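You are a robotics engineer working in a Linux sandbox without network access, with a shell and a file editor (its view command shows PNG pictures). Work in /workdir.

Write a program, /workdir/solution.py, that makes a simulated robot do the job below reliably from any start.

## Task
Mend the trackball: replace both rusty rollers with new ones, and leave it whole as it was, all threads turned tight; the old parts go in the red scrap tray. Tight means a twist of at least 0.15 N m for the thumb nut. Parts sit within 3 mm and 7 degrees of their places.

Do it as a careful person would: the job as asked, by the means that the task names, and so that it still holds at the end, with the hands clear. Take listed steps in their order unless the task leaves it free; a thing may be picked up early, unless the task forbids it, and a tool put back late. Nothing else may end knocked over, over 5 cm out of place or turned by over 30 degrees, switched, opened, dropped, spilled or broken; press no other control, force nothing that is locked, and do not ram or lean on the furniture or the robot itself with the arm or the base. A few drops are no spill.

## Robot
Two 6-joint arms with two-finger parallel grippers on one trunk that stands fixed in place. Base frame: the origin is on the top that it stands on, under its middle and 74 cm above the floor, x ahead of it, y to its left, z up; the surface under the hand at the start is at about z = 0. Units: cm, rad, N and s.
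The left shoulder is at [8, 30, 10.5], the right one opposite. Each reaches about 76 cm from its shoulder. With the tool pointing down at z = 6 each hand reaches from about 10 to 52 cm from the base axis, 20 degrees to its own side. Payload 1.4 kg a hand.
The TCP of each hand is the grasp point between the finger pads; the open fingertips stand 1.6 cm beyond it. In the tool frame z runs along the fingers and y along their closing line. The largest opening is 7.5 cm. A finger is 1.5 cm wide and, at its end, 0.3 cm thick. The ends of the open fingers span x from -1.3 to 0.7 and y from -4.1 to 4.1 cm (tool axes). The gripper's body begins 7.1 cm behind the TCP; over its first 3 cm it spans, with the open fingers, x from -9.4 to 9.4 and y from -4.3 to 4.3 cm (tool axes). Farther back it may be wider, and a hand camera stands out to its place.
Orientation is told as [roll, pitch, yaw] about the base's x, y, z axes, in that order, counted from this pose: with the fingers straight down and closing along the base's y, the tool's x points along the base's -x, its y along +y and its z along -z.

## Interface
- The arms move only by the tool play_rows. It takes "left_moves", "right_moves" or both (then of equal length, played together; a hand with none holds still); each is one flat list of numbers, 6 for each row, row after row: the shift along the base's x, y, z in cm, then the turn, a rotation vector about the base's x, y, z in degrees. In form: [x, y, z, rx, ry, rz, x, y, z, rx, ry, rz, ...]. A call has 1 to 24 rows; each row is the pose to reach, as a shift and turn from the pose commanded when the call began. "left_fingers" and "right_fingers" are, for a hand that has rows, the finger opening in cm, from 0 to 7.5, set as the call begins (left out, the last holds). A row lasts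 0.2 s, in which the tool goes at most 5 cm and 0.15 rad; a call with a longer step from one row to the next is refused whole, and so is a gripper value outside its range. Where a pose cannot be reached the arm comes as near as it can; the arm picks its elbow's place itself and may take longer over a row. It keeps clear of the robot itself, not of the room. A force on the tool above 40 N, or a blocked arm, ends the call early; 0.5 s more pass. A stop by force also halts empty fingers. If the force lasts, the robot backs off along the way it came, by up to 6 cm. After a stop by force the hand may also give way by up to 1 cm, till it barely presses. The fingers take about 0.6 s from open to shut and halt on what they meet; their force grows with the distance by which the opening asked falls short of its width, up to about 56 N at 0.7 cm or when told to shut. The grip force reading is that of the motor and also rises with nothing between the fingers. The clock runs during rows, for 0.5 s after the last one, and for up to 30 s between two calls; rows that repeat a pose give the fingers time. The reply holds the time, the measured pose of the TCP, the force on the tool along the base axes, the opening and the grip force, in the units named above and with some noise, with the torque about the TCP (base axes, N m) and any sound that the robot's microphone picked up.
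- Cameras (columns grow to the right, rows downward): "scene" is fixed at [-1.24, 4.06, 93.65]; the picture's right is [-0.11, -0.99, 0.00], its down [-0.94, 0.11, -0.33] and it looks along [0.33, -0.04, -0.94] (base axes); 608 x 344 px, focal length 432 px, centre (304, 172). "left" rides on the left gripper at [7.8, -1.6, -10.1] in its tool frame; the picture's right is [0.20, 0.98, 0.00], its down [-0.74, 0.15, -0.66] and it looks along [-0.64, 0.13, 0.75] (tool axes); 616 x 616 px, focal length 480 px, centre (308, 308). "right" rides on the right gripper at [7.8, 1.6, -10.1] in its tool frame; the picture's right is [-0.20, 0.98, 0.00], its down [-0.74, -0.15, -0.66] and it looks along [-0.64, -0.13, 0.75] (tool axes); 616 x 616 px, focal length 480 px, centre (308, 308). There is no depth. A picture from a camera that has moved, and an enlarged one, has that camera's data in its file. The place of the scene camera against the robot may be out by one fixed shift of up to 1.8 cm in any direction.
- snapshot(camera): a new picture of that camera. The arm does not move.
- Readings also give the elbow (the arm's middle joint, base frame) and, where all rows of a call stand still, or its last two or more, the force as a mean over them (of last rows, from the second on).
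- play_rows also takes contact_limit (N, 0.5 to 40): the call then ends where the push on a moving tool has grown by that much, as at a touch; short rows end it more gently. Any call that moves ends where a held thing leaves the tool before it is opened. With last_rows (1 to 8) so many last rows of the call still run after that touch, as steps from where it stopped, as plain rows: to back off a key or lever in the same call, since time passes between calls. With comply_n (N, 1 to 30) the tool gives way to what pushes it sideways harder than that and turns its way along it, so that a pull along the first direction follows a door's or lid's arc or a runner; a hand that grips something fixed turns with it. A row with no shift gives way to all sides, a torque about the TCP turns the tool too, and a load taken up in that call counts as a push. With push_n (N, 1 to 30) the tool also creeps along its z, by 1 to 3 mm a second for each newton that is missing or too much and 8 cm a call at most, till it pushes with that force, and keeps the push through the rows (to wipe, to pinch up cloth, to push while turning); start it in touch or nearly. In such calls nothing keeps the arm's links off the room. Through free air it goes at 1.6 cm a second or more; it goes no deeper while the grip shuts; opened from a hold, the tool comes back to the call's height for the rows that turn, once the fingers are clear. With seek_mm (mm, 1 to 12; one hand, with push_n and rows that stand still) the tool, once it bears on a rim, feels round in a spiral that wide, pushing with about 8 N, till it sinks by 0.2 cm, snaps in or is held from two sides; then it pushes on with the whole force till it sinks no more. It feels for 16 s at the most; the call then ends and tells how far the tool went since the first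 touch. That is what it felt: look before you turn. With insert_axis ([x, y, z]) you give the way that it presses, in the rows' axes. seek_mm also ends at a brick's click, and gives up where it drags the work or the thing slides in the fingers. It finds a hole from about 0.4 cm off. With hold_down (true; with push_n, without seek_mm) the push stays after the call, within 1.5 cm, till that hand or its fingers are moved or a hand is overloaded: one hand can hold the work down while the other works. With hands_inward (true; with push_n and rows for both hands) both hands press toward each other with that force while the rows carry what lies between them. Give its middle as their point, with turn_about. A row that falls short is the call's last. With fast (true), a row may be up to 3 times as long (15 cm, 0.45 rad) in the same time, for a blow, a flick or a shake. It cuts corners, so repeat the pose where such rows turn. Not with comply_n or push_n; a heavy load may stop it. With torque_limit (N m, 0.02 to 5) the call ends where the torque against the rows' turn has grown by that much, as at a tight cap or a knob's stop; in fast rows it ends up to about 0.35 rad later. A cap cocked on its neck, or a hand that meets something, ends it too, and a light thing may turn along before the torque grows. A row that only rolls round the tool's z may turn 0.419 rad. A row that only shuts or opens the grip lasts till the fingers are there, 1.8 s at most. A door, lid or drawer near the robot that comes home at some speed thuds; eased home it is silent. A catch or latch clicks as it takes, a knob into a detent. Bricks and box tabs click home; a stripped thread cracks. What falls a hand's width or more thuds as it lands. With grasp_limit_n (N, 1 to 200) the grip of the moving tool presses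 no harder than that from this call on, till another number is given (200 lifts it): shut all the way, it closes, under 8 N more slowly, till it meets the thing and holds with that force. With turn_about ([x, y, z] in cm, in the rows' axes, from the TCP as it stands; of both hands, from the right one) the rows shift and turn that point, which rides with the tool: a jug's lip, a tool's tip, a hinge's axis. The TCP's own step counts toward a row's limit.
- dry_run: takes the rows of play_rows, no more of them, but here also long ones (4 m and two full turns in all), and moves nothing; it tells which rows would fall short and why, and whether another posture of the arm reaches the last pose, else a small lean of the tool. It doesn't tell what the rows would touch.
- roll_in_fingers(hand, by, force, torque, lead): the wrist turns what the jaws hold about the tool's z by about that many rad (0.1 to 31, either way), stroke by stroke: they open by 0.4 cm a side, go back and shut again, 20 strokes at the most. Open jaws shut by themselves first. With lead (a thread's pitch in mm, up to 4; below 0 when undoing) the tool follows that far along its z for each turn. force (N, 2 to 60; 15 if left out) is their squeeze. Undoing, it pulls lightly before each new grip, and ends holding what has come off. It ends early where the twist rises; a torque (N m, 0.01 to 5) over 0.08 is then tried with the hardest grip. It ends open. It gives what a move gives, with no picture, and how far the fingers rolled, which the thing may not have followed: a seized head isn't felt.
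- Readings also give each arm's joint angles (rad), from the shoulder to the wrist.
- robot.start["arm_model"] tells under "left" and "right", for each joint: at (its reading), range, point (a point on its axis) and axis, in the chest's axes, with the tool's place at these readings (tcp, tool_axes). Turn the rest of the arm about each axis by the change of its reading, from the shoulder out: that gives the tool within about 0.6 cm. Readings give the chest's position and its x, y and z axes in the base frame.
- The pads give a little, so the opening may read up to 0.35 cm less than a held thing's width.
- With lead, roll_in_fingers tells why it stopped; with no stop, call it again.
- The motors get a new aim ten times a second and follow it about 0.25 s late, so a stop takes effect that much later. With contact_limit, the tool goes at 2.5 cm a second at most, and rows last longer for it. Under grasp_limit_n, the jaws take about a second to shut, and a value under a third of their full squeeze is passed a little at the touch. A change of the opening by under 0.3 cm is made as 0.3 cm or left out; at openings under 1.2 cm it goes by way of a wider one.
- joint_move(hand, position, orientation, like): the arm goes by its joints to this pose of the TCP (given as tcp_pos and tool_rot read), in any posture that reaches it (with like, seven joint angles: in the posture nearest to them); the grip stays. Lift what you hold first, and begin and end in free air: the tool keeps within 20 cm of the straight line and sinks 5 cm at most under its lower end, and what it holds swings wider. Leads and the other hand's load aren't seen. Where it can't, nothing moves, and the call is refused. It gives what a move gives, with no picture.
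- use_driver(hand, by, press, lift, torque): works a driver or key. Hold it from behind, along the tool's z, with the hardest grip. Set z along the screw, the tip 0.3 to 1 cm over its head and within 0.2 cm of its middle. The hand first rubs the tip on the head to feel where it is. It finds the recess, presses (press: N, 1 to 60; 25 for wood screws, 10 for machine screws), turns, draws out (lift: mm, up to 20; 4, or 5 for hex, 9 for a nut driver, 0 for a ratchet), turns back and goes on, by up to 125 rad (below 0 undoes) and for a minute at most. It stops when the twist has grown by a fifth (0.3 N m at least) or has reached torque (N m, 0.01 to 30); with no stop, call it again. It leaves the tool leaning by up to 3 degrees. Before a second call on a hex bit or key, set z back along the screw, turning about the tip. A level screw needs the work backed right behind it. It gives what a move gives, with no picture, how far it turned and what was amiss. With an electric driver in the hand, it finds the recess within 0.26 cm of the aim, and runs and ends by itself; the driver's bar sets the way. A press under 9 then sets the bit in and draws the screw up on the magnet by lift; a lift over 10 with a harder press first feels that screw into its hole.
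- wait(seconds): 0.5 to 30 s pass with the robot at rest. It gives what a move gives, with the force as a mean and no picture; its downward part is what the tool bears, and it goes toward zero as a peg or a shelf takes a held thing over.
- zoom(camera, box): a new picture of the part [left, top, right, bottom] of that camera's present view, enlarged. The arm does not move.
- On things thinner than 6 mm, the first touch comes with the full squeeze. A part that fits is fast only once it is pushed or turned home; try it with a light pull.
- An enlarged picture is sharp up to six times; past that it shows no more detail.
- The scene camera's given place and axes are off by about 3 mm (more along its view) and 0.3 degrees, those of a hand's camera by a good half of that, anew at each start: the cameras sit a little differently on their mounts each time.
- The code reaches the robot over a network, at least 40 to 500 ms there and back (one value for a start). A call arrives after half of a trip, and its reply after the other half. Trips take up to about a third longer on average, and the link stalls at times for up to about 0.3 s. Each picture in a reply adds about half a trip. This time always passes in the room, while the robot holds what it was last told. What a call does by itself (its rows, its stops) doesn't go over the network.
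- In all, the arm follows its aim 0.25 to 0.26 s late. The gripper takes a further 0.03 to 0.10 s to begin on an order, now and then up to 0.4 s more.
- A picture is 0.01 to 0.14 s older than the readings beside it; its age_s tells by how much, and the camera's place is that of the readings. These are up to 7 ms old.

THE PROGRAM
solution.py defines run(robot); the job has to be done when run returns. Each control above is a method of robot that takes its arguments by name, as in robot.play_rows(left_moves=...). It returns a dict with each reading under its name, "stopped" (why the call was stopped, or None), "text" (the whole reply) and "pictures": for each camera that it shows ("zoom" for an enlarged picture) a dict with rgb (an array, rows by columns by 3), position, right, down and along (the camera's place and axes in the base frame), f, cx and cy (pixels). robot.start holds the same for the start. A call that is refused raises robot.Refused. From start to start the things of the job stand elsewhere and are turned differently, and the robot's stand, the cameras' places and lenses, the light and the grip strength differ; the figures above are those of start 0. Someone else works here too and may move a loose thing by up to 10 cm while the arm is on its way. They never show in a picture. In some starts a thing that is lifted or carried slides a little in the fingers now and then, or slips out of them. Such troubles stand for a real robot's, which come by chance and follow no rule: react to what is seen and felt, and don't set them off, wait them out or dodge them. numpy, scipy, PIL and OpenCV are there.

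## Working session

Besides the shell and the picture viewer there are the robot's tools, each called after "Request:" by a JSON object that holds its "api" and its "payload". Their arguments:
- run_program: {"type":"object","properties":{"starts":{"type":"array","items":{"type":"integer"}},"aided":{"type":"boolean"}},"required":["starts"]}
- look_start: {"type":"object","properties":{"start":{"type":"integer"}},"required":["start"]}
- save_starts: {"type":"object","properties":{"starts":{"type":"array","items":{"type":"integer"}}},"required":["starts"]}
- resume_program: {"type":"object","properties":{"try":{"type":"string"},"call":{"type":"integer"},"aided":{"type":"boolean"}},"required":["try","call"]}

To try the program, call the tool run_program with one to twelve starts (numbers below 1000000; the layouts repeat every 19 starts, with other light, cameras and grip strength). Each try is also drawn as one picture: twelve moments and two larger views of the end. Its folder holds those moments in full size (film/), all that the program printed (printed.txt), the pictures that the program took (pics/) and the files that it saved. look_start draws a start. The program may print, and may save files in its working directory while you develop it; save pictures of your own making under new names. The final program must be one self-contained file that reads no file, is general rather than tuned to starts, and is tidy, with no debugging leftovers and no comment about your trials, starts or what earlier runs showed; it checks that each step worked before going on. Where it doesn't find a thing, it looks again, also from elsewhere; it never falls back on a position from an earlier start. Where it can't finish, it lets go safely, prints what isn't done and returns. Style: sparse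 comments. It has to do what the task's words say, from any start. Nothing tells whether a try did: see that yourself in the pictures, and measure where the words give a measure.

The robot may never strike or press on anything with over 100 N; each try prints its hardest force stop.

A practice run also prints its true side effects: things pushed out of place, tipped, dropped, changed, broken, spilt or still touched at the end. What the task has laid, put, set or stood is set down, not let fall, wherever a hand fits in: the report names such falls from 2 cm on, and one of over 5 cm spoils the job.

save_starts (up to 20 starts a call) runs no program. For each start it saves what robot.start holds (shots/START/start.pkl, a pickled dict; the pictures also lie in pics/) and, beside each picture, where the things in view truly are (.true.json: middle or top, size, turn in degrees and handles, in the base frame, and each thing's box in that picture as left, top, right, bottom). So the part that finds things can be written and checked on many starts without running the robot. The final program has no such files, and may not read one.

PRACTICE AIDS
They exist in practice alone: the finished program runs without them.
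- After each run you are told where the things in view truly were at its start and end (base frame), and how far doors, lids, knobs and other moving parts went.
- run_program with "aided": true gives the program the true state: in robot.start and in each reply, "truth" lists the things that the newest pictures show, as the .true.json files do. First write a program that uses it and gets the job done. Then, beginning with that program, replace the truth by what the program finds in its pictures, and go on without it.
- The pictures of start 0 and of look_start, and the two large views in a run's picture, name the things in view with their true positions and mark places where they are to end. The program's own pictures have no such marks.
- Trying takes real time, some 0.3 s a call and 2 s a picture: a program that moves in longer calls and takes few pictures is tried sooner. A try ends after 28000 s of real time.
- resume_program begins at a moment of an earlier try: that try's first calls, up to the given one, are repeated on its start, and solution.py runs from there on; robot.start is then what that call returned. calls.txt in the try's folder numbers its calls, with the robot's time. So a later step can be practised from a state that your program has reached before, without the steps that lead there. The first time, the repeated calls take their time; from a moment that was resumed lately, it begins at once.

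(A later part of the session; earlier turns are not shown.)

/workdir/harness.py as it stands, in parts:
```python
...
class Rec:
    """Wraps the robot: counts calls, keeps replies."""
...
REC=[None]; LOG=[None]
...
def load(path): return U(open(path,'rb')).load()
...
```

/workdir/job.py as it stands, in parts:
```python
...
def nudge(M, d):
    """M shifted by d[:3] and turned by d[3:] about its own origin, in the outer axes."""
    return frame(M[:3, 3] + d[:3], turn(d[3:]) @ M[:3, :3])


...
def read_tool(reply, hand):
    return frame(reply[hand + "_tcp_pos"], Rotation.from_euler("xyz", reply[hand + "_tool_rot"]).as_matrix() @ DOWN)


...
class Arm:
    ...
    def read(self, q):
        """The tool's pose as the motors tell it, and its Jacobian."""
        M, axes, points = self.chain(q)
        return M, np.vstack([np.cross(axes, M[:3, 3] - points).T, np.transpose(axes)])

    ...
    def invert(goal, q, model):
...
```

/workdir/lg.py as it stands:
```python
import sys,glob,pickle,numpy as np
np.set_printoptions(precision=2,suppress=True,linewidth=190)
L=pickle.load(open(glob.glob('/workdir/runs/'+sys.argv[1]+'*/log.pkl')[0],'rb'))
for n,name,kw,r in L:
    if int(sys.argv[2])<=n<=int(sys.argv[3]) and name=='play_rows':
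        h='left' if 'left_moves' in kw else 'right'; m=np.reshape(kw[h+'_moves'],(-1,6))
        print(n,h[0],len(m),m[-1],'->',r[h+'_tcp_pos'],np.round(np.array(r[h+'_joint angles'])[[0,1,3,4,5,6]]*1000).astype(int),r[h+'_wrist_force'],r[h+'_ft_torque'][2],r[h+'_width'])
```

```bash
cd /workdir && python lg.py 034_start88 674 698; python lg.py 034_start76 400 412; grep -n -E "^#(40[0-9]|41[0-2]) " runs/034_start76/trace.txt | cut -c1-230
```

```text
674 r 5 [ 0.34  0.67 -0.03  1.08 -0.46 -0.17] -> [40.52, -1.63, 10.66] [ 675  775  806 1395 1541   14] [-3.4, -2.5, -1.1] 0.05 3.7
676 r 2 [-0.11 -0.25 -1.98 -0.89  1.    0.64] -> [40.3, -1.83, 8.27] [ 675  782  892 1335 1539    9] [6.3, 5.2, 4.2] -0.08 3.7
677 r 2 [-0.34 -0.45 -0.55 -0.79  0.3  -0.56] -> [40.4, -2.03, 8.28] [ 672  759  932 1306 1546    9] [6.8, 4.5, 4.7] 0.0 4.89
678 r 7 [ 0.22 -0.13  2.49  0.33 -0.88 -0.16] -> [40.08, -2.41, 10.6] [ 670  757  841 1400 1546    9] [-6.5, -5.2, -2.9] 0.0 4.89
679 r 6 [ 0.27  0.83 -0.03  1.29 -0.36  0.04] -> [40.58, -1.72, 10.73] [ 674  775  806 1395 1541   12] [-3.6, -2.8, -1.8] 0.03 3.7
681 r 2 [-0.27 -0.21 -2.08 -1.02  1.22  0.77] -> [40.41, -1.77, 8.64] [ 675  782  876 1344 1541   10] [-2.8, -2.7, -0.6] -0.04 3.7
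682 r 2 [-0.14 -0.45 -0.04 -0.45 -0.18 -0.75] -> [40.37, -1.94, 8.27] [ 672  773  908 1325 1543   12] [6.4, 4.2, 3.3] 0.03 4.89
683 r 6 [ 0.08 -0.1   3.01  1.05 -1.49 -0.2 ] -> [40.07, -2.22, 10.54] [ 674  761  838 1400 1545   14] [-7.0, -5.1, -4.6] 0.0 4.89
684 r 6 [ 0.32  0.72 -0.9   0.27  0.49  0.85] -> [40.77, -1.64, 10.94] [ 672  778  791 1398 1539    9] [-8.3, -6.7, -3.6] -0.09 3.7
686 r 2 [-0.28 -0.21 -2.15 -1.01  1.37 -0.27] -> [40.34, -1.81, 8.29] [ 675  787  883 1340 1539   10] [9.7, 6.5, 5.3] 0.02 3.7
687 r 2 [-0.2  -0.45 -0.28 -0.52  0.04 -0.35] -> [40.38, -1.96, 8.28] [ 675  770  913 1319 1548   10] [6.1, 4.1, 4.9] -0.03 4.89
688 r 6 [ 0.16 -0.08  2.43  0.16 -1.02  0.04] -> [40.08, -2.32, 10.27] [ 674  764  841 1398 1552    9] [-6.4, -4.8, -1.9] 0.05 4.89
689 r 6 [ 0.3   0.75  0.01  1.36 -0.26 -0.09] -> [40.54, -1.79, 10.5] [ 672  780  806 1396 1541   10] [-5.8, -4.4, -2.8] -0.01 3.7
691 r 2 [-0.28 -0.23 -2.18 -1.06  1.32  0.31] -> [40.37, -1.86, 8.64] [ 674  785  871 1351 1539   12] [0.2, -0.4, 1.6] 0.0 3.7
692 r 2 [-0.18 -0.51  0.09 -0.46 -0.04 -0.36] -> [40.29, -2.02, 8.28] [ 672  778  901 1335 1541   12] [5.5, 5.5, 3.4] -0.05 4.89
693 r 5 [ 0.01 -0.11  4.07  1.98 -2.74 -0.04] -> [40.01, -2.27, 11.39] [ 672  740  838 1401 1545   12] [6.1, 4.5, 0.9] 0.01 4.89
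694 r 5 [ 0.45  0.79 -1.98 -0.61  1.48  0.73] -> [40.54, -1.75, 10.78] [ 674  768  815 1389 1543   10] [-6.7, -5.3, -3.0] 0.01 3.7
696 r 2 [ 0.24  0.31 -1.38  0.29 -0.25 -0.19] -> [40.9, -1.42, 9.42] [ 674  784  841 1349 1541   12] [5.6, 4.3, 3.4] 0.01 3.7
697 r 1 [-0.23 -0.29  1.07  0.52 -0.17 -0.27] -> [40.74, -1.7, 9.32] [ 670  784  848 1356 1538   10] [0.3, 0.0, -0.7] 0.02 3.7
698 r 1 [ 0.21 -0.    0.44 -0.36 -1.19  0.11] -> [40.69, -1.71, 9.66] [ 674  780  840 1365 1548   12] [-0.6, -0.1, -1.9] 0.01 3.7
400 r 1 [ 0.08  0.13  0.25  0.49 -0.26 -0.  ] -> [35.83, 6.69, 5.95] [ 836 1037  522 1536 1614  805] [-4.1, -3.7, -1.5] -0.01 1.29
401 r 1 [ 0.   -0.17 -0.87 -1.14  0.43  0.06] -> [35.77, 6.62, 5.48] [ 836 1042  532 1531 1613  805] [-9.5, -8.9, -4.6] -0.01 1.29
402 r 1 [ 0.08  0.09  0.09  0.29 -0.15 -0.02] -> [35.83, 6.76, 5.4] [ 836 1040  539 1522 1613  805] [-3.4, -4.2, -1.0] 0.02 1.29
403 r 1 [ 0.2   0.03  0.9   0.54 -1.3  -0.02] -> [35.96, 6.75, 5.76] [ 838 1045  513 1536 1621  805] [0.8, 0.1, -0.5] 0.01 1.29
404 r 1 [-0.43 -0.15 -0.67 -0.68  1.45 -0.01] -> [35.75, 6.52, 5.38] [ 836 1031  555 1520 1616  805] [-8.9, -8.0, -3.0] -0.01 1.29
406 r 1 [ 0.01 -0.09  0.1   2.33  1.77  0.32] -> [35.66, 6.47, 4.83] [ 822 1021  604 1485 1571  785] [10.5, 11.6, 1.3] -0.06 1.29
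407 r 1 [ 1.33  1.65 -0.93  1.88 -1.65 -0.05] -> [36.67, 7.98, 5.38] [ 824 1100  428 1527 1560  782] [-8.6, -9.0, 0.6] 0.11 1.29
409 r 8 [-0.31 -0.17  4.22  4.37 -3.16  0.38] -> [36.63, 7.94, 7.96] [ 822  970  571 1447 1553  778] [6.0, 7.5, 1.4] -0.03 1.29
410 r 5 [-1.24 -1.79 -2.46 -5.61  5.99 -1.03] -> [35.39, 6.23, 6.55] [ 813  993  590 1518 1546  785] [-8.0, -7.6, -3.0] 0.05 1.29
412 r 2 [ 0.38  0.31 -0.32  1.79 -1.66 -0.45] -> [35.55, 6.4, 5.53] [ 812  960  695 1433 1541  791] [9.4, 10.9, 2.4] 0.03 1.29
247:#404    settle z5.50 [0.06 -0.02 -0.17] -> [-0.07 -0.01 0.29 -0.0 0.2 0.1] n9 F[-8.9, -8.0, -3.0] T[0.04, -0.05, -0.01] w1.29 g28
248:#405   load new roller 0.73/0.61 [-0.02 0.01 -0.03 0.0 -3.4 -0.1] (0.05 3.37 4.34 y0) w1.29 case 0.62/621[0.11 -0.04 -0.04 -0.0 -0.1 -0.1] ar 0.60/45[0.00 -0.00 -0.02 -0.1 0.0 -0.0]
249:#407    settle z4.99 [-0.05 0.05 0.34] -> [-1.05 -1.45 -0.19 -4.5 3.4 -0.5] n1 F[-8.6, -9.0, 0.6] T[0.19, 0.04, 0.11] w1.29 g27
250:#407 MISHAP Mishap: the hand was stopped on its way down
251:#407 RECOVER {'keep': True}
252:#408   load new roller 0.71/0.61 [0.03 -0.00 -0.02 -0.0 1.9 -0.0] (0.96 4.79 4.27 y1) w1.29 case 0.53/658[-0.10 -0.13 -0.05 -0.2 0.1 0.2] ar -
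253:#410   travel right (-0.62 3.03 6.40 y0 l3) 1.8s
254:#411   load new roller 0.69/0.61 [0.00 -0.00 0.00 -0.0 0.1 0.0] (-0.42 3.11 5.52 y0) w1.29 case 0.64/629[-0.07 0.02 0.02 -0.0 -0.1 0.5] ar 0.49/53[0.01 -0.00 -0.01 -0.0 -0.1 -0.0]
```

```bash
cd /workdir && cat > aims.py <<'EOF'
import sys,glob,pickle,numpy as np
from harness import *
run,a,b=sys.argv[1],int(sys.argv[2]),int(sys.argv[3])
L=pickle.load(open(glob.glob('/workdir/runs/'+run+'*/log.pkl')[0],'rb'))
class R: start=None; Refused=Exception
REC[0]=Rec(R)
cps=sorted(glob.glob('/workdir/runs/'+run+'/cp_*.pkl'))
best=None
for c in cps:
    n,(k,j)=load(c)
    if n<a: best=n,j
n0,j=best
arms={x.hand:x for x in j.arms}
for x in j.arms: print(x.hand,'lag',(x.lag*1000).round().astype(int).tolist(),'err',(x.error[:6]*1000).round(), 'range',x.range[3])
for n,name,kw,r in L:
    if n<=n0 or n>b or name!='play_rows': continue
    h='left' if 'left_moves' in kw else 'right'; m=np.reshape(kw[h+'_moves'],(-1,6)).copy(); m[:,3:]=np.radians(m[:,3:])
    x=arms[h]; o=x.read(x.aim)[0]
    for row in m: x.aim=x.invert(job.nudge(o,row),x.aim,x.read)
    q=x.invert(job.read_tool(r,h),x.aim,x.read)
    if n>=a: print(n,len(m),'aim',(x.aim*1000).round().astype(int),'aim-q',((x.aim-q)*1000).round().astype(int),'q-read',((q-np.array(r[h+'_joint angles'])[job.JOINTS])*1000).round().astype(int),'dz %.2f'%(x.read(x.aim)[0][2,3]-r[h+'_tcp_pos'][2]),r[h+'_wrist_force'])
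    if r['stopped'] or 'out of reach' in r['text']: x.aim=q
EOF
python aims.py 034_start88 655 708; python aims.py 034_start76 398 412
```

```text
left lag [[-6, -20, -12, -10, -7, -5], [6, 8, 16, 9, 6, 6]] err [ 12.   9.  -9. -51.  14.   0.] range [-1.54  1.54]
right lag [[-1, -6, -16, 1, -5, -5], [3, 12, 0, 9, 7, 5]] err [  1.   8.   6.  58.  23. -13.] range [-1.54  1.54]
655 24 aim [ 667  697 1029 1319 1752 1290] aim-q [ -3  36 -43  36 -17   8] q-read [ 0 -1  4 -3 -1  1] dz -0.48 [-9.4, -7.3, -2.5]
656 3 aim [ 664  719  992 1418 1741 1708] aim-q [ -4  37 -42  34 -29   7] q-read [ 0  1 -2  2  0  0] dz -0.50 [0.7, 0.6, 1.2]
657 1 aim [ 663  720  972 1436 1740 1709] aim-q [ -3  35 -57  45 -29   5] q-read [ 0 -1  2 -2  0 -1] dz -0.04 [-5.8, -5.1, -2.5]
659 1 aim [ 663  722  955 1451 1740 1709] aim-q [ -2  30 -62  48 -26   4] q-read [-1 -1  2 -2 -1  0] dz 0.29 [-8.7, -7.3, -5.5]
660 1 aim [ 663  724  938 1467 1740 1709] aim-q [ -3  25 -67  53 -28   3] q-read [-1 -1  3 -1  0 -1] dz 0.62 [-6.8, -5.3, -5.2]
661 1 aim [ 663  726  921 1482 1740 1709] aim-q [ -2  21 -71  56 -27   3] q-read [-1 -4  4 -3  1 -3] dz 0.92 [-8.7, -6.0, -8.0]
662 1 aim [ 670  679 1026 1399 1778 1700] aim-q [  4   7 -23  27   7  -6] q-read [ 0 -1  2 -2  0 -1] dz 0.25 [7.6, 7.6, 4.6]
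663 2 aim [ 668  678 1035 1383 1775 1707] aim-q [  0   8 -27  13  -4  -1] q-read [ 0  0  0  0  1 -1] dz 0.36 [1.5, 1.2, 0.9]
664 20 aim [ 680  811  748 1436 1538    5] aim-q [  5  50 -77  50 -11  -8] q-read [ 0 -2  3 -2  1  2] dz -0.26 [4.0, 1.6, 3.5]
666 2 aim [ 682  798  826 1370 1535    1] aim-q [  5  31 -77  48  -9  -7] q-read [ 0 -2  2 -1 -1 -1] dz 0.55 [2.4, 1.9, 1.2]
667 2 aim [ 679  775  889 1335 1547    8] aim-q [  3  19 -46  35   5  -1] q-read [-1 -1  3 -2 -1 -1] dz 0.35 [8.1, 6.6, 5.2]
668 7 aim [ 677  801  752 1443 1545    8] aim-q [  4  46 -80  45   3   0] q-read [ 0  1 -2  2 -1  0] dz 0.00 [-8.5, -7.8, -4.4]
669 5 aim [ 680  817  724 1442 1536   15] aim-q [  4  54 -86  49  -7   3] q-read [ 0  2 -3  2  0  0] dz -0.25 [-6.9, -6.3, -3.1]
671 2 aim [ 679  808  822 1374 1535   -1] aim-q [  4  41 -84  50  -6  -9] q-read [ 0 -2  2 -1  2 -1] dz 0.30 [6.2, 5.1, 3.2]
672 2 aim [ 677  777  891 1339 1544    8] aim-q [  2  33 -66  52   2   0] q-read [ 0 -1  4 -2 -1 -1] dz 0.23 [5.6, 4.0, 4.1]
673 8 aim [ 677  806  751 1448 1545    8] aim-q [  1  44 -81  49   3  -1] q-read [ 0  1 -1  1  1 -1] dz 0.10 [-7.7, -6.0, -4.1]
674 5 aim [ 680  824  720 1443 1536   15] aim-q [  4  50 -90  52  -6   1] q-read [ 1 -1  4 -4  1  0] dz 0.03 [-3.4, -2.5, -1.1]
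676 2 aim [ 678  816  816 1379 1535    2] aim-q [  3  34 -78  45  -6  -8] q-read [ 0 -1  2  0  2  1] dz 0.44 [6.3, 5.2, 4.2]
677 2 aim [ 677  794  878 1352 1544   10] aim-q [  5  35 -56  47  -2   1] q-read [ 0 -1  1 -1  0  0] dz -0.12 [6.8, 4.5, 4.7]
678 7 aim [ 674  808  751 1449 1549    9] aim-q [  3  53 -95  52   1   1] q-read [ 1 -2  5 -2  2 -1] dz 0.05 [-6.5, -5.2, -2.9]
679 6 aim [ 679  828  715 1445 1536   15] aim-q [  6  57 -97  55  -4   4] q-read [-1 -4  6 -5  0 -1] dz -0.11 [-3.6, -2.8, -1.8]
681 2 aim [ 680  819  818 1380 1535    3] aim-q [  5  37 -60  37  -6  -9] q-read [ 0  0  2 -1  0  2] dz -0.10 [-2.8, -2.7, -0.6]
682 2 aim [ 677  796  860 1363 1544   12] aim-q [  4  23 -48  39   1  -1] q-read [ 1  0  0 -1  1  1] dz 0.23 [6.4, 4.2, 3.3]
683 6 aim [ 674  788  751 1449 1546   13] aim-q [  2  27 -87  49   2   0] q-read [-1  0 -1  0  0 -1] dz 0.97 [-7.0, -5.1, -4.6]
684 6 aim [ 679  830  712 1449 1536    4] aim-q [  8  49 -73  46  -4  -5] q-read [ 0  4 -6  5  0  0] dz -0.33 [-8.3, -6.7, -3.6]
686 2 aim [ 679  821  817 1383 1535    9] aim-q [  5  37 -72  45  -4  -3] q-read [-1 -3  5 -3  0  1] dz 0.17 [9.7, 6.5, 5.3]
687 2 aim [ 676  799  868 1360 1542   11] aim-q [  2  32 -50  44  -6   2] q-read [ 0 -3  5 -3  0 -1] dz -0.10 [6.1, 4.1, 4.9]
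688 6 aim [ 676  812  745 1454 1551    9] aim-q [  2  47 -96  55   0   1] q-read [ 0  1  0  1 -1  0] dz 0.34 [-6.4, -4.8, -1.9]
689 6 aim [ 679  832  708 1452 1536   15] aim-q [   6   55 -103   58   -6    4] q-read [ 1 -3  5 -2  1  2] dz 0.12 [-5.8, -4.4, -2.8]
691 2 aim [ 679  822  816 1384 1535   10] aim-q [  6  38 -59  35  -4  -2] q-read [-1 -1  4 -2  0  0] dz -0.20 [0.2, -0.4, 1.6]
692 2 aim [ 675  800  853 1375 1542   12] aim-q [  2  23 -50  41   0   1] q-read [ 0 -1  1 -2  1 -1] dz 0.26 [5.5, 5.5, 3.4]
693 5 aim [ 674  762  750 1456 1545   11] aim-q [  1  24 -92  57   0  -1] q-read [ 1 -1  4 -2  0  0] dz 1.22 [6.1, 4.5, 0.9]
694 5 aim [ 679  834  705 1456 1536    4] aim-q [   4   67 -112   68   -8   -7] q-read [ 0 -1  2 -1  1  1] dz -0.15 [-6.7, -5.3, -3.0]
696 2 aim [ 680  825  778 1386 1535    9] aim-q [  6  39 -62  36  -6  -2] q-read [ 0  1 -1  1  1 -1] dz -0.17 [5.6, 4.3, 3.4]
697 1 aim [ 676  802  775 1403 1530   11] aim-q [  6  18 -73  47  -7   1] q-read [ 0 -1  0  0 -1  0] dz 1.00 [0.3, 0.0, -0.7]
698 1 aim [ 680  800  760 1408 1548   10] aim-q [  5  19 -80  44   0  -2] q-read [ 1  0  0  0  1 -1] dz 1.11 [-0.6, -0.1, -1.9]
699 1 aim [ 677  796  759 1383 1532   11] aim-q [  6  19 -81  33  -4   0] q-read [-1 -3  2 -3  0  0] dz 1.19 [0.5, -0.1, -1.8]
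700 1 aim [ 680  824  753 1401 1549   12] aim-q [  8  44 -85  49   2   2] q-read [ 0  0  0 -1 -2  0] dz 0.19 [0.8, 0.6, -0.6]
701 1 aim [ 683  796  759 1403 1536   10] aim-q [  8  23 -80  48  -9  -1] q-read [-1  1  1  0  0 -1] dz 0.99 [9.3, 7.1, 2.8]
702 1 aim [ 676  823  753 1416 1524   11] aim-q [  4  49 -85  48  -9   0] q-read [ 0 -3  6 -5  1  1] dz -0.04 [-9.3, -7.6, -3.8]
703 1 aim [ 680  830  753 1387 1549   11] aim-q [  5  51 -83  48   6   0] q-read [ 0 -3  5 -3 -2 -1] dz -0.20 [-6.1, -6.2, -2.2]
704 1 aim [ 676  795  761 1395 1532   11] aim-q [  3  18 -73  43  -8   0] q-read [ 0  0  0  1  1 -1] dz 1.03 [7.8, 6.2, 1.9]
705 2 aim [ 680  762  888 1329 1542    4] aim-q [  6  12 -53  34   2  -5] q-read [-1  0  2 -2 -1 -1] dz 0.79 [9.9, 7.4, 2.7]
706 1 aim [ 676  809  851 1342 1531    9] aim-q [  2  43 -71  39  -5  -2] q-read [ 0  2 -1  1  0  0] dz -0.10 [-9.9, -8.6, -3.7]
707 1 aim [ 677  782  840 1332 1539   12] aim-q [  2  18 -70  38  -1  -2] q-read [ 0  0  2 -3  1  0] dz 0.97 [0.2, -1.1, -1.0]
708 7 aim [  730   642  1086  1396  1448 -1845] aim-q [  4  -4 -25  29   8 -13] q-read [ 0 -2  4 -1  0 -1] dz 0.81 [1.4, 2.4, 0.8]
left lag [[-3, -14, -16, -3, -2, -7], [4, 9, 3, 10, 2, 5]] err [-1.  5. 12. 42.  6. 39.] range [-1.54  1.54]
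right lag [[-3, -14, -14, -11, -6, -6], [3, 9, 12, 8, 7, 4]] err [ 20.   9.  -7.  24. -38.  10.] range [-1.54  1.54]
398 1 aim [ 838 1051  516 1531 1625  804] aim-q [  1  13 -17   5   5   0] q-read [ 0  0  1  0 -1 -1] dz -0.22 [-2.2, -2.4, -1.1]
399 1 aim [ 836 1036  531 1531 1609  802] aim-q [ 0  0 -6  5 -7 -2] q-read [ 0  0  2  0  1 -1] dz 0.19 [8.5, 10.0, 2.9]
400 1 aim [ 836 1035  524 1531 1607  802] aim-q [-1 -1 -2 -2 -7 -1] q-read [ 0 -2  4 -2 -1 -2] dz 0.09 [-4.1, -3.7, -1.5]
401 1 aim [ 836 1053  526 1531 1614  801] aim-q [  0  18 -22  10   2  -2] q-read [  0  -8  16 -10  -1  -2] dz -0.31 [-9.5, -8.9, -4.6]
402 1 aim [ 835 1054  519 1531 1613  801] aim-q [ -1  16 -26  14   1  -3] q-read [ 1 -2  6 -5 -1 -1] dz -0.14 [-3.4, -4.2, -1.0]
403 1 aim [ 836 1035  516 1531 1623  802] aim-q [-1 -8 -3 -1  3 -3] q-read [ 0 -2  6 -4  0  0] dz 0.41 [0.8, 0.1, -0.5]
404 1 aim [ 837 1040  537 1531 1613  804] aim-q [  1   9 -21  13  -4  -1] q-read [ 0  0  3 -2  1  0] dz 0.12 [-8.9, -8.0, -3.0]
406 1 aim [ 819 1009  597 1492 1562  782] aim-q [ -3 -11 -10   7  -9  -5] q-read [ 0 -1  3  0  0  2] dz 0.76 [10.5, 11.6, 1.3]
407 1 aim [ 822 1132  393 1529 1560  785] aim-q [ -3  38 -45   8   1   2] q-read [ 0 -6 11 -6 -1  1] dz -0.71 [-8.6, -9.0, 0.6]
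409 8 aim [ 820  935  602 1424 1548  778] aim-q [ -2 -33  26 -20  -4   1] q-read [ 0 -2  5 -3 -1  0] dz 0.92 [6.0, 7.5, 1.4]
410 5 aim [ 810  997  591 1517 1540  787] aim-q [-4  5 -3  0 -7  3] q-read [ 1 -1  3 -1  1 -1] dz -0.13 [-8.0, -7.6, -3.0]
412 2 aim [ 808  939  709 1413 1540  793] aim-q [ -4 -20  13 -19  -2   2] q-read [ 0 -1  2 -1  1  0] dz 0.57 [9.4, 10.9, 2.4]
```

```bash
cd /workdir && python aims.py 034_start88 625 656 | cut -c1-150; grep -n -E "^#(6[1-4][0-9]) " runs/034_start88/trace.txt | cut -c1-200
```

```text
left lag [[-6, -20, -12, -10, -7, -5], [6, 8, 16, 9, 6, 6]] err [ 12.   9.  -9. -51.  14.   0.] range [-1.54  1.54]
right lag [[-1, -6, -16, 1, -5, -5], [3, 12, 0, 9, 7, 5]] err [  1.   8.   6.  58.  23. -13.] range [-1.54  1.54]
625 1 aim [  706   693   997  1443  1381 -1871] aim-q [ 12  41 -68  38   9  -1] q-read [ 0 -1  1  0 -1  1] dz -0.02 [-3.0, -2.9, -1.1]
626 1 aim [  696   697   996  1450  1360 -1870] aim-q [  7  30 -57  31   1   2] q-read [ 0 -1  2 -2  1  0] dz 0.18 [-9.1, -6.8, -4.7]
627 1 aim [  699   651   997  1423  1375 -1871] aim-q [  6  -6 -52  21  13   1] q-read [ 0 -1  1  1  2 -1] dz 1.64 [-1.7, -1.9, -2.7]
628 1 aim [  701   664   997  1428  1378 -1872] aim-q [  9  10 -52  29  15   0] q-read [-1  0  3 -1  0  2] dz 0.96 [-0.2, 1.3, -1.7]
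629 1 aim [  704   661  1002  1432  1381 -1871] aim-q [  9   6 -46  28  12   0] q-read [-1  1  1  1  1  0] dz 0.94 [1.9, 1.7, 0.0]
630 1 aim [  696   662  1035  1438  1359 -1871] aim-q [  6  10 -43  32   1   2] q-read [-1 -1  0 -1  0  0] dz 0.68 [-0.7, 0.6, -0.3]
631 1 aim [  700   659  1029  1435  1376 -1862] aim-q [  7   8 -49  26   9   6] q-read [ 0 -1  1 -1  0  0] dz 0.93 [-0.4, -0.5, -2.5]
632 1 aim [  703   659  1012  1415  1370 -1867] aim-q [ 11   7 -51  15   5   1] q-read [0 1 0 0 0 0] dz 1.06 [-3.8, -2.9, -3.7]
634 1 aim [  686   686  1028  1422  1341 -1887] aim-q [  4  35 -55  42   1  -2] q-read [ 0 -2  4 -2  0  0] dz -0.10 [-4.3, -1.5, 0.3]
635 1 aim [  689   685  1026  1423  1352 -1885] aim-q [  7  33 -54  40  12   0] q-read [ 0 -1  1  1  0  0] dz -0.03 [-4.3, -1.7, -1.3]
636 1 aim [  691   694  1005  1440  1355 -1885] aim-q [  9  42 -76  58  15   1] q-read [ 1 -2  2 -2  0  0] dz 0.12 [-5.4, -5.3, -2.4]
637 1 aim [  693   703  1001  1447  1357 -1885] aim-q [  9  39 -60  48  16   0] q-read [ 0  1 -2  2 -1  0] dz -0.18 [-3.8, -2.3, -0.1]
638 1 aim [  686   671  1002  1447  1344 -1885] aim-q [  3  10 -61  48   6   0] q-read [-1 -3  5 -2 -1  1] dz 1.12 [-1.0, -0.7, -4.5]
639 1 aim [  685   667  1008  1442  1335 -1884] aim-q [  4   7 -54  40  -1   2] q-read [-1 -2  4 -3  0 -1] dz 1.10 [-5.2, -3.2, -4.5]
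640 1 aim [  689   668  1007  1443  1352 -1885] aim-q [  6   7 -51  39  13   0] q-read [ 0 -2  2 -1 -1 -1] dz 1.02 [-0.3, -0.2, -2.7]
641 1 aim [  691   668  1006  1415  1355 -1885] aim-q [  8   7 -51  19  15  -1] q-read [ 0 -2  4 -4  0  1] dz 1.07 [-2.0, -2.1, -2.2]
642 1 aim [  693   668  1006  1418  1358 -1884] aim-q [  7   7 -51  21  16   1] q-read [ 0 -2  3 -2  0 -1] dz 1.06 [-0.1, -1.4, -1.2]
643 1 aim [  687   668  1006  1423  1360 -1884] aim-q [  6   9 -50  23  14   2] q-read [ 0  1 -1  0 -1  0] dz 0.94 [-0.8, -0.3, -1.6]
644 1 aim [  689   685  1001  1435  1341 -1885] aim-q [  5  28 -60  29   3  -1] q-read [ 0 -1  2 -2 -1  1] dz 0.36 [0.0, -0.4, -0.9]
646 1 aim [  689   681  1049  1408  1349 -1879] aim-q [  6  24 -22  20  11   7] q-read [-1 -3  3 -1 -1 -1] dz -0.47 [7.9, 5.1, 7.1]
647 1 aim [  685   664  1044  1410  1332 -1886] aim-q [  4  17 -42  33  -4   1] q-read [ 0 -2  4 -4  1  0] dz 0.33 [4.6, 3.4, 1.3]
648 1 aim [  689   681  1021  1431  1348 -1886] aim-q [  7  33 -63  49   9   2] q-read [ 0 -1  3 -1  0 -1] dz 0.18 [-7.9, -5.8, -4.1]
649 1 aim [  691   690  1013  1440  1342 -1888] aim-q [  6  33 -56  45   5  -1] q-read [0 0 1 0 0 0] dz -0.02 [-8.0, -7.2, -3.0]
650 1 aim [  688   663  1056  1405  1349 -1886] aim-q [  5   8 -17  18   9   1] q-read [ 0 -1  1 -1  1  0] dz 0.07 [9.5, 6.8, 4.4]
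651 1 aim [  689   681  1038  1415  1342 -1887] aim-q [  7  27 -38  30   5   1] q-read [ 0  0  1 -1  1 -1] dz -0.18 [1.8, 1.8, 2.2]
652 1 aim [  691   685  1028  1426  1348 -1887] aim-q [  7  31 -49  40   9  -1] q-read [ 2  0  2 -1  0  1] dz -0.08 [-3.8, -3.4, -1.4]
653 1 aim [  685   690  1017  1436  1333 -1886] aim-q [  3  32 -53  42  -4   2] q-read [ 1  0 -1 -1 -1 -1] dz -0.05 [-5.2, -3.7, -3.2]
654 1 aim [  689   679  1077  1391  1349 -1878] aim-q [  7  37 -21  27  11   7] q-read [ 0  0  0 -1  1  0] dz -1.10 [7.7, 6.0, 7.2]
655 24 aim [ 667  697 1029 1319 1752 1290] aim-q [ -3  36 -43  36 -17   8] q-read [ 0 -1  4 -3 -1  1] dz -0.48 [-9.4, -7.3, -2.5]
656 3 aim [ 664  719  992 1418 1741 1708] aim-q [ -4  37 -42  34 -29   7] q-read [ 0  1 -2  2  0  0] dz -0.50 [0.7, 0.6, 1.2]
341:#611    settle z3.59 [0.15 0.20 0.13] -> [0.06 0.07 0.18 -0.1 0.1 0.3] n9 F[1.8, 1.3, 1.5] T[-0.02, 0.04, 0.08] w3.70 g0
342:#612   locate thumb nut 0.67/1.00 [0.01 -0.00 -0.04 -0.5 1.2 0.0] (-6.06 -12.35 1.36 y-0)  case 0.72/54[0.09 0.03 0.10 0.1 -0.2 -0.1] ar 0.59/278[0.01 0.01 0.00 -0.0 -0.0 0.1]
343:#615    settle z3.08 [0.00 -0.06 -0.01] -> [-0.02 0.02 -0.05 -0.4 0.3 0.3] n2 F[0.8, -0.6, 3.1] T[-0.08, -0.06, 0.03] w3.70 g0
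344:#616    grip (0, 30) (-6.11 -12.63 3.13 y30 l10) F[2.8, 2.8, 3.2] T[-0.01, 0.1, -0.01] w2.30 g19
345:#619   load thumb nut 0.80/0.56 [-0.15 -0.20 0.03 -0.7 1.0 0.1] (-6.19 -12.67 3.41 y30) w2.27 case 0.56/122[-0.07 -0.01 -0.05 -0.1 0.1 0.1] ar 0.61/325[0.00 0.03 -0.02 0.0 0.0 0.0]
346:#620   travel right (5.10 -5.53 10.80 y148 l11) 5.2s
347:#621   load thumb nut 0.82/0.56 [-0.02 -0.00 -0.00 0.1 -0.6 -0.0] (4.74 -5.30 9.12 y148) w2.27 case 0.55/422[-0.03 0.07 0.13 0.2 -0.1 0.1] ar 0.64/408[-0.00 0.00 -0.02 0.0 0.1 -0.0]
348:#632    settle z9.32 [0.04 0.21 -0.16] -> [-0.05 0.19 0.27 -0.1 -0.1 0.3] n10 F[-3.8, -2.9, -3.7] T[-0.01, -0.01, -0.01] w2.24 g27
349:#633   load thumb nut 0.84/0.54 [-0.01 -0.01 0.02 -0.1 1.4 -0.0] (4.99 -5.29 7.35 y148) w2.24 case 0.56/352[-0.03 -0.07 0.14 0.1 -0.0 -0.2] ar 0.60/262[-0.02 0.04 -0.07 -0.1 0.1 0.1]
350:#644    settle z8.87 [-0.04 0.07 0.24] -> [0.11 0.08 -0.03 -0.3 -0.2 0.0] n10 F[0.0, -0.4, -0.9] T[-0.02, -0.05, 0.04] w2.19 g29
351:#645   load thumb nut 0.86/0.53 [0.08 -0.01 0.06 -0.1 0.2 0.0] (4.95 -5.19 7.07 y148) w2.19 case 0.56/358[0.02 -0.02 0.02 0.0 -0.0 -0.2] ar 0.62/326[0.00 0.02 -0.02 0.0 -0.0 0.1]
```

```bash
cd /workdir && sed -i 's/if n<a: best=n,j/if n<a and best is None: best=n,j/' aims.py && python aims.py 034_start88 1 625 > /tmp/a88.txt; awk 'NR<3 || NR%12==0' /tmp/a88.txt | cut -c1-120; grep -n '!!' runs/034_start88/trace.txt | cut -c1-260
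```

```text
left lag [[-4, -10, -6, -5, -5, -5], [4, 10, 6, 5, 5, 5]] err [0. 0. 0. 0. 0. 0.] range [-1.54  1.54]
right lag [[-4, -10, -6, -5, -5, -5], [4, 10, 6, 5, 5, 5]] err [0. 0. 0. 0. 0. 0.] range [-1.54  1.54]
22 16 aim [ 755  568  998 1395 1522  720] aim-q [-4 -7 -3 -1 -4  4] q-read [ 0 -2  4 -2 -1  0] dz 0.38 [0.8, 1.4, 0.9]
40 12 aim [ 623  637 1125 1347 1636 1864] aim-q [ 0 -8  4 -1 10 16] q-read [ 0 -2  2 -1 -1  0] dz 0.21 [7.8, 5.1, 3.4]
56 1 aim [ 616  645 1102 1339 1646 1865] aim-q [ -5   4 -20   0   5   1] q-read [ 0 -3  3 -2  0  0] dz 0.38 [-4.0, -2.6,
71 1 aim [ 620  646 1092 1354 1647 1856] aim-q [ -1  -1 -20   3   1   1] q-read [ 0  1 -2  1  0  0] dz 0.58 [-0.5, 0.0, 
86 1 aim [  721   638  1072  1397  1443 -1841] aim-q [ -1 -16 -13  22   4  -9] q-read [ 0  1 -1  1  1  1] dz 0.98 [-2.3,
102 3 aim [  723   662  1000  1455  1442 -1829] aim-q [  0  12 -14   8   1   1] q-read [-1  1  0  2 -1 -1] dz -0.17 [-1.
119 1 aim [  805   252  1723  1211  1547 -1777] aim-q [ -3 -12  12 -10  -9  -8] q-read [ 0  0  0  1  0 -1] dz 0.06 [0.4,
134 12 aim [ 582  247 1724 1222 1545 1807] aim-q [  5 -14  11  -3  -9  14] q-read [ 1 -1  0  0  1  1] dz 0.22 [5.1, -2.1
149 12 aim [  806   249  1715  1229  1545 -1772] aim-q [  0 -16  15  -9  -6 -10] q-read [ 1  0  0 -1  1  2] dz 0.08 [3.0
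165 1 aim [ 583  240 1693 1259 1545 1806] aim-q [  4 -20  -9  16 -16  13] q-read [ 0  3 -1  0  1  1] dz 0.93 [0.5, 0.5, 
181 2 aim [ 586  235 1573 1386 1562 1809] aim-q [  3 -15  -6   5   0   6] q-read [ 0  0  1 -1  0  0] dz 0.60 [0.5, 0.8, 
199 1 aim [ 578  536 1329 1250 1600  578] aim-q [ 2 -1 14 -9 -6  2] q-read [ 0  1  1 -1 -1  0] dz -0.30 [2.6, -0.8, 2.2]
215 1 aim [ 710  707 1029 1385 1532  -73] aim-q [-1 -4 -7  2 -8  0] q-read [ 1  1  1  1 -1  0] dz 0.32 [-4.5, 2.3, -2.2]
231 1 aim [ 305  740 1030 1346 1545   46] aim-q [  0 -33  19 -11  -7   0] q-read [ 1  0  0 -1  0  1] dz 0.86 [-1.0, 0.0,
246 4 aim [ 806  758  981 1203 1425 -733] aim-q [ 6 -9  8 -8  4  4] q-read [ 1 -1  1  0  0  1] dz 0.19 [2.2, 1.8, 0.9]
259 1 aim [ 802  771 1029 1139 1415 -735] aim-q [  2   3  -3 -10  -5   1] q-read [ 1  0  1 -1 -1  2] dz -0.05 [1.8, 1.6,
276 17 aim [ 873  791  817 1343 1682  892] aim-q [ -4 -29  40 -28   8   1] q-read [-1 -2  1 -3 -3 -1] dz 0.30 [4.9, 5.5,
291 1 aim [ 869  777 1032 1154 1681  881] aim-q [-2  0 -3  6  1 -8] q-read [ 0 -2  2 -1  1  1] dz 0.05 [4.4, 5.5, 1.0]
308 4 aim [  11   75 2061  973 1541  466] aim-q [ 6 11  5 -4  0  4] q-read [ 1  1 -2  1  1  0] dz -0.38 [-0.8, -0.2, 1.8
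322 3 aim [  11   64 2064  952 1538  470] aim-q [  2 -15  -9   7   2   1] q-read [ 0  0  0  2 -2  0] dz 0.55 [-0.2, 0.4,
337 1 aim [ 825  857  874 1269 1490 -727] aim-q [  0  -2   1  -9   1 -13] q-read [ 1 -3  2 -1  1  2] dz 0.09 [5.8, 6.1, 
353 4 aim [1220 -137 2308  826 2046  464] aim-q [-3  7  5 -3  2 -8] q-read [ 1  1  1 -2  0  3] dz -0.24 [-1.5, 1.0, 2.8]
368 24 aim [ 822  827  765 1377 1553  853] aim-q [-5 -9 -2 -6 -8  5] q-read [ 0  1  0  1 -1  0] dz 0.52 [4.5, 5.2, 1.2]
382 1 aim [ 826  817  958 1206 1551  848] aim-q [ -1  22 -23  18  -8   0] q-read [ 0 -1 -1  0  0  0] dz -0.38 [-3.5, -2.
397 17 aim [-132 -143 1853 1432 1578 -136] aim-q [ 11   1 -12  20  -6   7] q-read [ 0  1 -1  0  1  0] dz 0.31 [3.1, 1.2,
412 2 aim [ 308  754 1054 1320 1547   50] aim-q [-4 -4  4 -1 -8  0] q-read [ 0 -2  4 -2  0 -1] dz 0.07 [-4.3, 1.2, 0.3]
427 2 aim [ 717  704 1124 1303 1550  -69] aim-q [  4  -3   9  -7 -15   6] q-read [-1  0  1 -1 -1  0] dz -0.08 [-4.0, 4.9
443 3 aim [ 194  202 1811 1069 1577  199] aim-q [ -3 -21  -8   5  -3  -2] q-read [ 0  1 -1  1 -1  0] dz 0.75 [-0.7, 0.5,
458 1 aim [ 576  523 1276 1297 1600  577] aim-q [ -2  -7   3  -9 -12   1] q-read [ 0 -1  2 -3 -1  0] dz 0.18 [4.2, -4.5,
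472 1 aim [ 575  526 1283 1296 1597  579] aim-q [ 1 -8 -9  4 -8  2] q-read [-1  1 -1  0 -1 -2] dz 0.52 [-2.8, 2.3, -3.8]
489 1 aim [ 845  264 1894 1018 1537 -199] aim-q [ -1  -8   1 -11  -9   0] q-read [ 0  0 -1 -1  0  1] dz 0.13 [-0.7, -0.5
503 1 aim [ 583  249 1676 1279 1564 1798] aim-q [ -2  -8  14  -2 -10   1] q-read [ 0  1  0  0  1 -1] dz -0.06 [1.1, -1.9
518 1 aim [  797   259  1658  1291  1530 -1808] aim-q [  7  -6 -19  20  13  -4] q-read [ 1  0  0  0 -1  1] dz 0.71 [-3.1
533 12 aim [ 578  229 1725 1227 1558 1788] aim-q [  1 -20  16  -4   3   5] q-read [ 3  1  0 -1  0  2] dz 0.22 [7.2, -3.2
548 12 aim [ 578  230 1732 1220 1559 1787] aim-q [  0 -17  15  -5   3   7] q-read [-1  1  0  0  1  2] dz 0.13 [4.5, -2.6
563 1 aim [ 573  243 1725 1211 1548 1784] aim-q [  0  -7   4 -10  -2   1] q-read [ 2 -1  0 -1 -1  1] dz 0.13 [3.0, -1.8,
576 1 aim [ 576  327 1625 1251 1547 1371] aim-q [  6  15 -17   8  -4 -43] q-read [-1  0  1 -1 -1  0] dz -0.03 [1.3, -0.1
590 4 aim [ 714  186 1907  848 1568  198] aim-q [  6  23 -23  12   0  -5] q-read [ 0  1  1  0 -1  1] dz -0.11 [2.3, 1.2,
603 1 aim [ 710  201 1935  795 1560  205] aim-q [  0  20 -34  20  -9  -1] q-read [ 0 -1  2 -2  0  0] dz 0.26 [-1.8, -1.8
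616 2 aim [ 710  189 1965  766 1568  209] aim-q [  3   7 -14  12  -7   1] q-read [ 0  0  2  0  1 -1] dz 0.11 [2.8, 2.8, 
328:#573 !! play_rows stopped in row 3 (left hand): the torque grew by the amount asked; the commanded pose is now the measured one stopped in row 3 (left hand): the torque grew by the amount asked; the commanded pose is now the measured one
414:#758 !! play_rows stopped in row 3 (right hand): the torque grew by the amount asked; the commanded pose is now the measured one stopped in row 3 (right hand): the torque grew by the amount asked; the commanded pose is now the measured one
419:#771 !! play_rows stopped in row 19 (right hand): the torque grew by the amount asked; the commanded pose is now the measured one stopped in row 19 (right hand): the torque grew by the amount asked; the commanded pose is now the measured one
424:#808 !! play_rows stopped in row 23 (right hand): the torque grew by the amount asked; the commanded pose is now the measured one stopped in row 23 (right hand): the torque grew by the amount asked; the commanded pose is now the measured one
429:#840 !! play_rows stopped in row 16 (right hand): the torque grew by the amount asked; the commanded pose is now the measured one stopped in row 16 (right hand): the torque grew by the amount asked; the commanded pose is now the measured one
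```

```bash
cd /workdir && tail -24 /tmp/a88.txt | cut -c1-130; python aims.py 034_start88 755 845 | awk 'NR%3==0' | cut -c1-120
```

```text
598 1 aim [ 709  175 1869  868 1556  205] aim-q [  2   2 -39  22 -11   1] q-read [0 0 0 1 1 0] dz 0.95 [0.8, 0.1, -3.3]
599 1 aim [ 714  176 1900  845 1569  204] aim-q [  6   6 -27  18   0   0] q-read [-2  1  1 -1  0  0] dz 0.51 [4.4, 3.0, 1.9]
600 1 aim [ 716  173 1893  850 1569  204] aim-q [  6   4 -34  22   0   0] q-read [ 0  0  0 -1 -1 -2] dz 0.72 [2.4, 0.6, -0.5]
602 2 aim [ 712  199 1950  791 1562  199] aim-q [  3  24 -19  17  -6  -6] q-read [-1  0  2 -1 -1 -1] dz -0.24 [0.4, 0.9, 1.4]
603 1 aim [ 710  201 1935  795 1560  205] aim-q [  0  20 -34  20  -9  -1] q-read [ 0 -1  2 -2  0  0] dz 0.26 [-1.8, -1.8, -0.4]
604 1 aim [ 711  185 1930  794 1569  207] aim-q [  5   4 -35  17  -1  -3] q-read [ 0 -1  0  0  1  1] dz 0.75 [2.1, 2.0, -0.4]
605 1 aim [ 714  185 1924  796 1562  199] aim-q [  5   3 -41  23  -6  -8] q-read [ 0 -1  1 -1 -1 -2] dz 0.91 [-2.3, -2.8, -2.0]
606 1 aim [ 710  185 1917  802 1558  208] aim-q [  3   3 -37  25 -10  -1] q-read [0 0 0 1 1 1] dz 0.84 [0.9, 1.2, -2.3]
607 1 aim [ 714  185 1946  805 1569  199] aim-q [  7   4 -20  27   0  -7] q-read [ 0 -1  1 -2  2  0] dz 0.35 [2.8, 3.6, 0.9]
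608 1 aim [ 717  201 1934  816 1570  206] aim-q [  6  18 -33  29   2  -2] q-read [-1  1  1  0 -1  0] dz 0.25 [-2.2, -0.5, -0.2]
609 1 aim [ 712  186 1929  788 1579  208] aim-q [  3   5 -37  13   3   3] q-read [ 0 -1  2 -2 -1  0] dz 0.75 [2.7, 1.8, 0.0]
610 1 aim [ 711  201 1914  795 1562  206] aim-q [  2  20 -40  22  -4  -1] q-read [ 0  0  1 -2  0 -1] dz 0.38 [-2.4, -2.7, -1.3]
611 1 aim [ 710  200 1945  797 1567  208] aim-q [  1  16 -16  22  -1   0] q-read [ 0  1 -1  1  1  0] dz -0.10 [1.8, 1.3, 1.5]
613 1 aim [ 714  210 1950  773 1562  200] aim-q [  3  19 -20  13  -4  -7] q-read [-1  0  1 -3 -1 -1] dz -0.09 [-1.2, -3.1, 2.0]
614 1 aim [ 712  194 1962  770 1576  208] aim-q [  4   9 -13  13   6  -1] q-read [-1 -1  1  0 -2  0] dz 0.02 [4.2, 2.0, 3.2]
615 1 aim [ 709  210 1950  783 1559  209] aim-q [  1  24 -24  25  -8   1] q-read [-1  1  0  1  0  0] dz -0.13 [0.8, -0.6, 3.1]
616 2 aim [ 710  189 1965  766 1568  209] aim-q [  3   7 -14  12  -7   1] q-read [ 0  0  2  0  1 -1] dz 0.11 [2.8, 2.8, 3.2]
617 3 aim [ 708  161 1936  802 1576  208] aim-q [  4   1 -42  28   1   1] q-read [ 0 -1  2 -3 -1 -1] dz 1.00 [-0.7, -0.5, -3.1]
618 2 aim [ 710  145 1891  863 1576  208] aim-q [  3   2 -43  28   1  -1] q-read [ 0  0  2  0 -1  0] dz 1.01 [0.7, -1.0, -3.4]
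620 20 aim [  691   656   976  1469  1351 -1878] aim-q [  3  37 -68  39   1  -4] q-read [ 0 -1  2 -2  0  0] dz 0.19 [-4.8, -3.0, -
622 3 aim [  700   675  1024  1420  1375 -1862] aim-q [  8  33 -39  15  12   8] q-read [-2  0  2 -1 -2 -2] dz -0.38 [-0.6, -1.2, 1
623 1 aim [  699   677  1024  1428  1376 -1869] aim-q [  9  31 -38  24  13   0] q-read [ 1  1 -1  1  0 -1] dz -0.35 [0.2, 0.1, 1.6
624 1 aim [  704   685  1011  1435  1379 -1869] aim-q [ 12  36 -53  31  16   2] q-read [-1  1  1 -1  0  0] dz -0.16 [-0.8, -0.6, 1
625 1 aim [  706   691   999  1443  1381 -1871] aim-q [ 12  39 -65  38   8  -1] q-read [ 0 -1  1  0 -1  1] dz -0.00 [-3.0, -2.9, -
755 1 aim [  734   653  1081  1355  1423 -1841] aim-q [ 10  14 -46   7 -14  -4] q-read [ 0 -3  5 -2 -1 -2] dz 0.63 [-5.0
758 24 aim [ 674  795  891 1306 1548   29] aim-q [ -51  141 -209  -32  112 1753] q-read [ 1 -2  4 -2  1  0] dz -0.76 [2.
761 1 aim [  732   665  1064  1348  1430 -1472] aim-q [ 4 -7 -5 21 -3 30] q-read [ 0 -2  4 -3 -2  0] dz 0.39 [6.8, 6.1, 
764 1 aim [  729   685  1030  1336  1436 -1233] aim-q [ 4 -8 -5 20 -6 29] q-read [-1 -2  6 -3 -1 -1] dz 0.43 [5.2, 3.5, 
768 1 aim [  728   629  1127  1344  1431 -1841] aim-q [  2 -19  15 -18  -7   3] q-read [-1  1 -1  2  0  0] dz 0.40 [7.3,
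771 24 aim [ 673  802  881 1309 1547   20] aim-q [-28  31 -26  -4  53 502] q-read [-1  1  0  1 -1 -2] dz -0.67 [0.2, 1.4
774 1 aim [ 690  750  923 1311 1520 -249] aim-q [ -2 -12   0  22   4  35] q-read [ 1  0  1  0 -1  0] dz 0.49 [6.3, 3.4, 
777 1 aim [ 677  753  917 1321 1544  -22] aim-q [ 0 -7 -9 38  4 30] q-read [ 1 -3  6 -4  1 -1] dz 0.54 [-4.2, -5.2, -6.0
780 1 aim [ 664  752  920 1310 1567  204] aim-q [ -3 -15   6  20   4  30] q-read [ 0  1 -1  0  0 -1] dz 0.51 [4.5, 2.0, 
783 1 aim [ 652  745  932 1312 1590  431] aim-q [  0 -16   8  18   5  33] q-read [-1 -2  2 -1  1 -1] dz 0.50 [4.7, 3.2, 
786 1 aim [ 641  733  952 1316 1611  659] aim-q [  3 -21  16  13   7  32] q-read [-1  0  2 -3  0  0] dz 0.49 [8.7, 5.9, 
789 1 aim [ 632  717  978 1322 1629  889] aim-q [  2 -26  23   6   7  31] q-read [ 0  1  0  2  1 -1] dz 0.52 [6.5, 3.9, 
792 1 aim [ 625  699 1009 1330 1642 1123] aim-q [  3 -29  28   2   8  40] q-read [ 0  0  0  0  0 -1] dz 0.53 [3.4, 1.8, 
795 1 aim [ 623  679 1042 1340 1650 1359] aim-q [  6 -26  21   5   9  45] q-read [ 0 -1  0 -1  1  0] dz 0.54 [0.3, -1.4,
798 1 aim [ 622  658 1076 1351 1653 1598] aim-q [  6 -20  10  13  10  39] q-read [ 0 -1  3 -1 -1  0] dz 0.55 [2.1, 0.2, 
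801 1 aim [ 624  639 1108 1364 1650 1841] aim-q [  6 -19   8  14   9  44] q-read [-1 -1  2 -3 -1  0] dz 0.54 [6.4, 2.8, 
805 1 aim [  728   638  1121  1345  1428 -1829] aim-q [ 3 -9  7 -8 -6 11] q-read [ 1 -1  3 -1  1  1] dz 0.20 [4.1, 3.4, 
808 24 aim [ 674  802  882 1308 1547   23] aim-q [-11  19  -5  -8  23 212] q-read [-1 -1  0  1 -1  1] dz -0.69 [-0.5, 0.
811 1 aim [ 673  753  918 1308 1551   44] aim-q [  0 -16   8  14   7  30] q-read [-1 -1  2 -1 -2 -1] dz 0.47 [4.3, 3.2, 
814 1 aim [ 661  750  924 1309 1574  271] aim-q [  1 -20  16   9   9  31] q-read [-1  0 -1  1  0  0] dz 0.47 [3.9, 1.5, 
817 1 aim [ 649  741  939 1312 1597  498] aim-q [  0 -18  13  13   7  33] q-read [ 0 -2  3 -1  0 -1] dz 0.46 [8.9, 5.3, 
820 1 aim [ 638  728  961 1316 1616  727] aim-q [  1 -23  20   7   7  33] q-read [ 0  1 -1  0  0 -1] dz 0.47 [7.2, 5.6, 
823 1 aim [ 630  712  989 1323 1633  958] aim-q [  1 -25  23   6   8  38] q-read [ 1  0  2 -1  0 -1] dz 0.48 [8.8, 5.5, 
826 1 aim [ 626  693 1020 1331 1645 1192] aim-q [  4 -26  24   5   6  39] q-read [-1  1 -2  2  0 -1] dz 0.48 [7.1, 3.6, 
829 1 aim [ 620  673 1054 1342 1639 1429] aim-q [  1 -21  15  10  -5  34] q-read [ 1 -1  2 -1  1  0] dz 0.53 [0.5, -0.5,
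832 1 aim [ 622  652 1087 1354 1653 1670] aim-q [  5 -22  17   8   6  35] q-read [ 0  0 -2  0  0  0] dz 0.47 [6.0, 3.7, 
835 11 aim [  729   636  1112  1376  1447 -1842] aim-q [ 3 -5 -7 14  1 -6] q-read [ 0 -5  8 -5  1  0] dz 0.39 [6.9, 7.0,
839 2 aim [  726   662  1091  1375  1434 -1840] aim-q [  3  12 -18  19   3   7] q-read [ 0 -1  1  0  0  0] dz -0.05 [-5.
842 1 aim [ 704  736  948 1311 1492 -543] aim-q [ -2 -11   1  17   4  48] q-read [-1  0  1 -2 -1 -1] dz 0.43 [5.3, 4.5, 
845 1 aim [ 693  746  931 1308 1507 -316] aim-q [ -3 -11   2  15  -2  68] q-read [ 0 -4  7 -6  1  1] dz 0.44 [11.9, 7.7,
```

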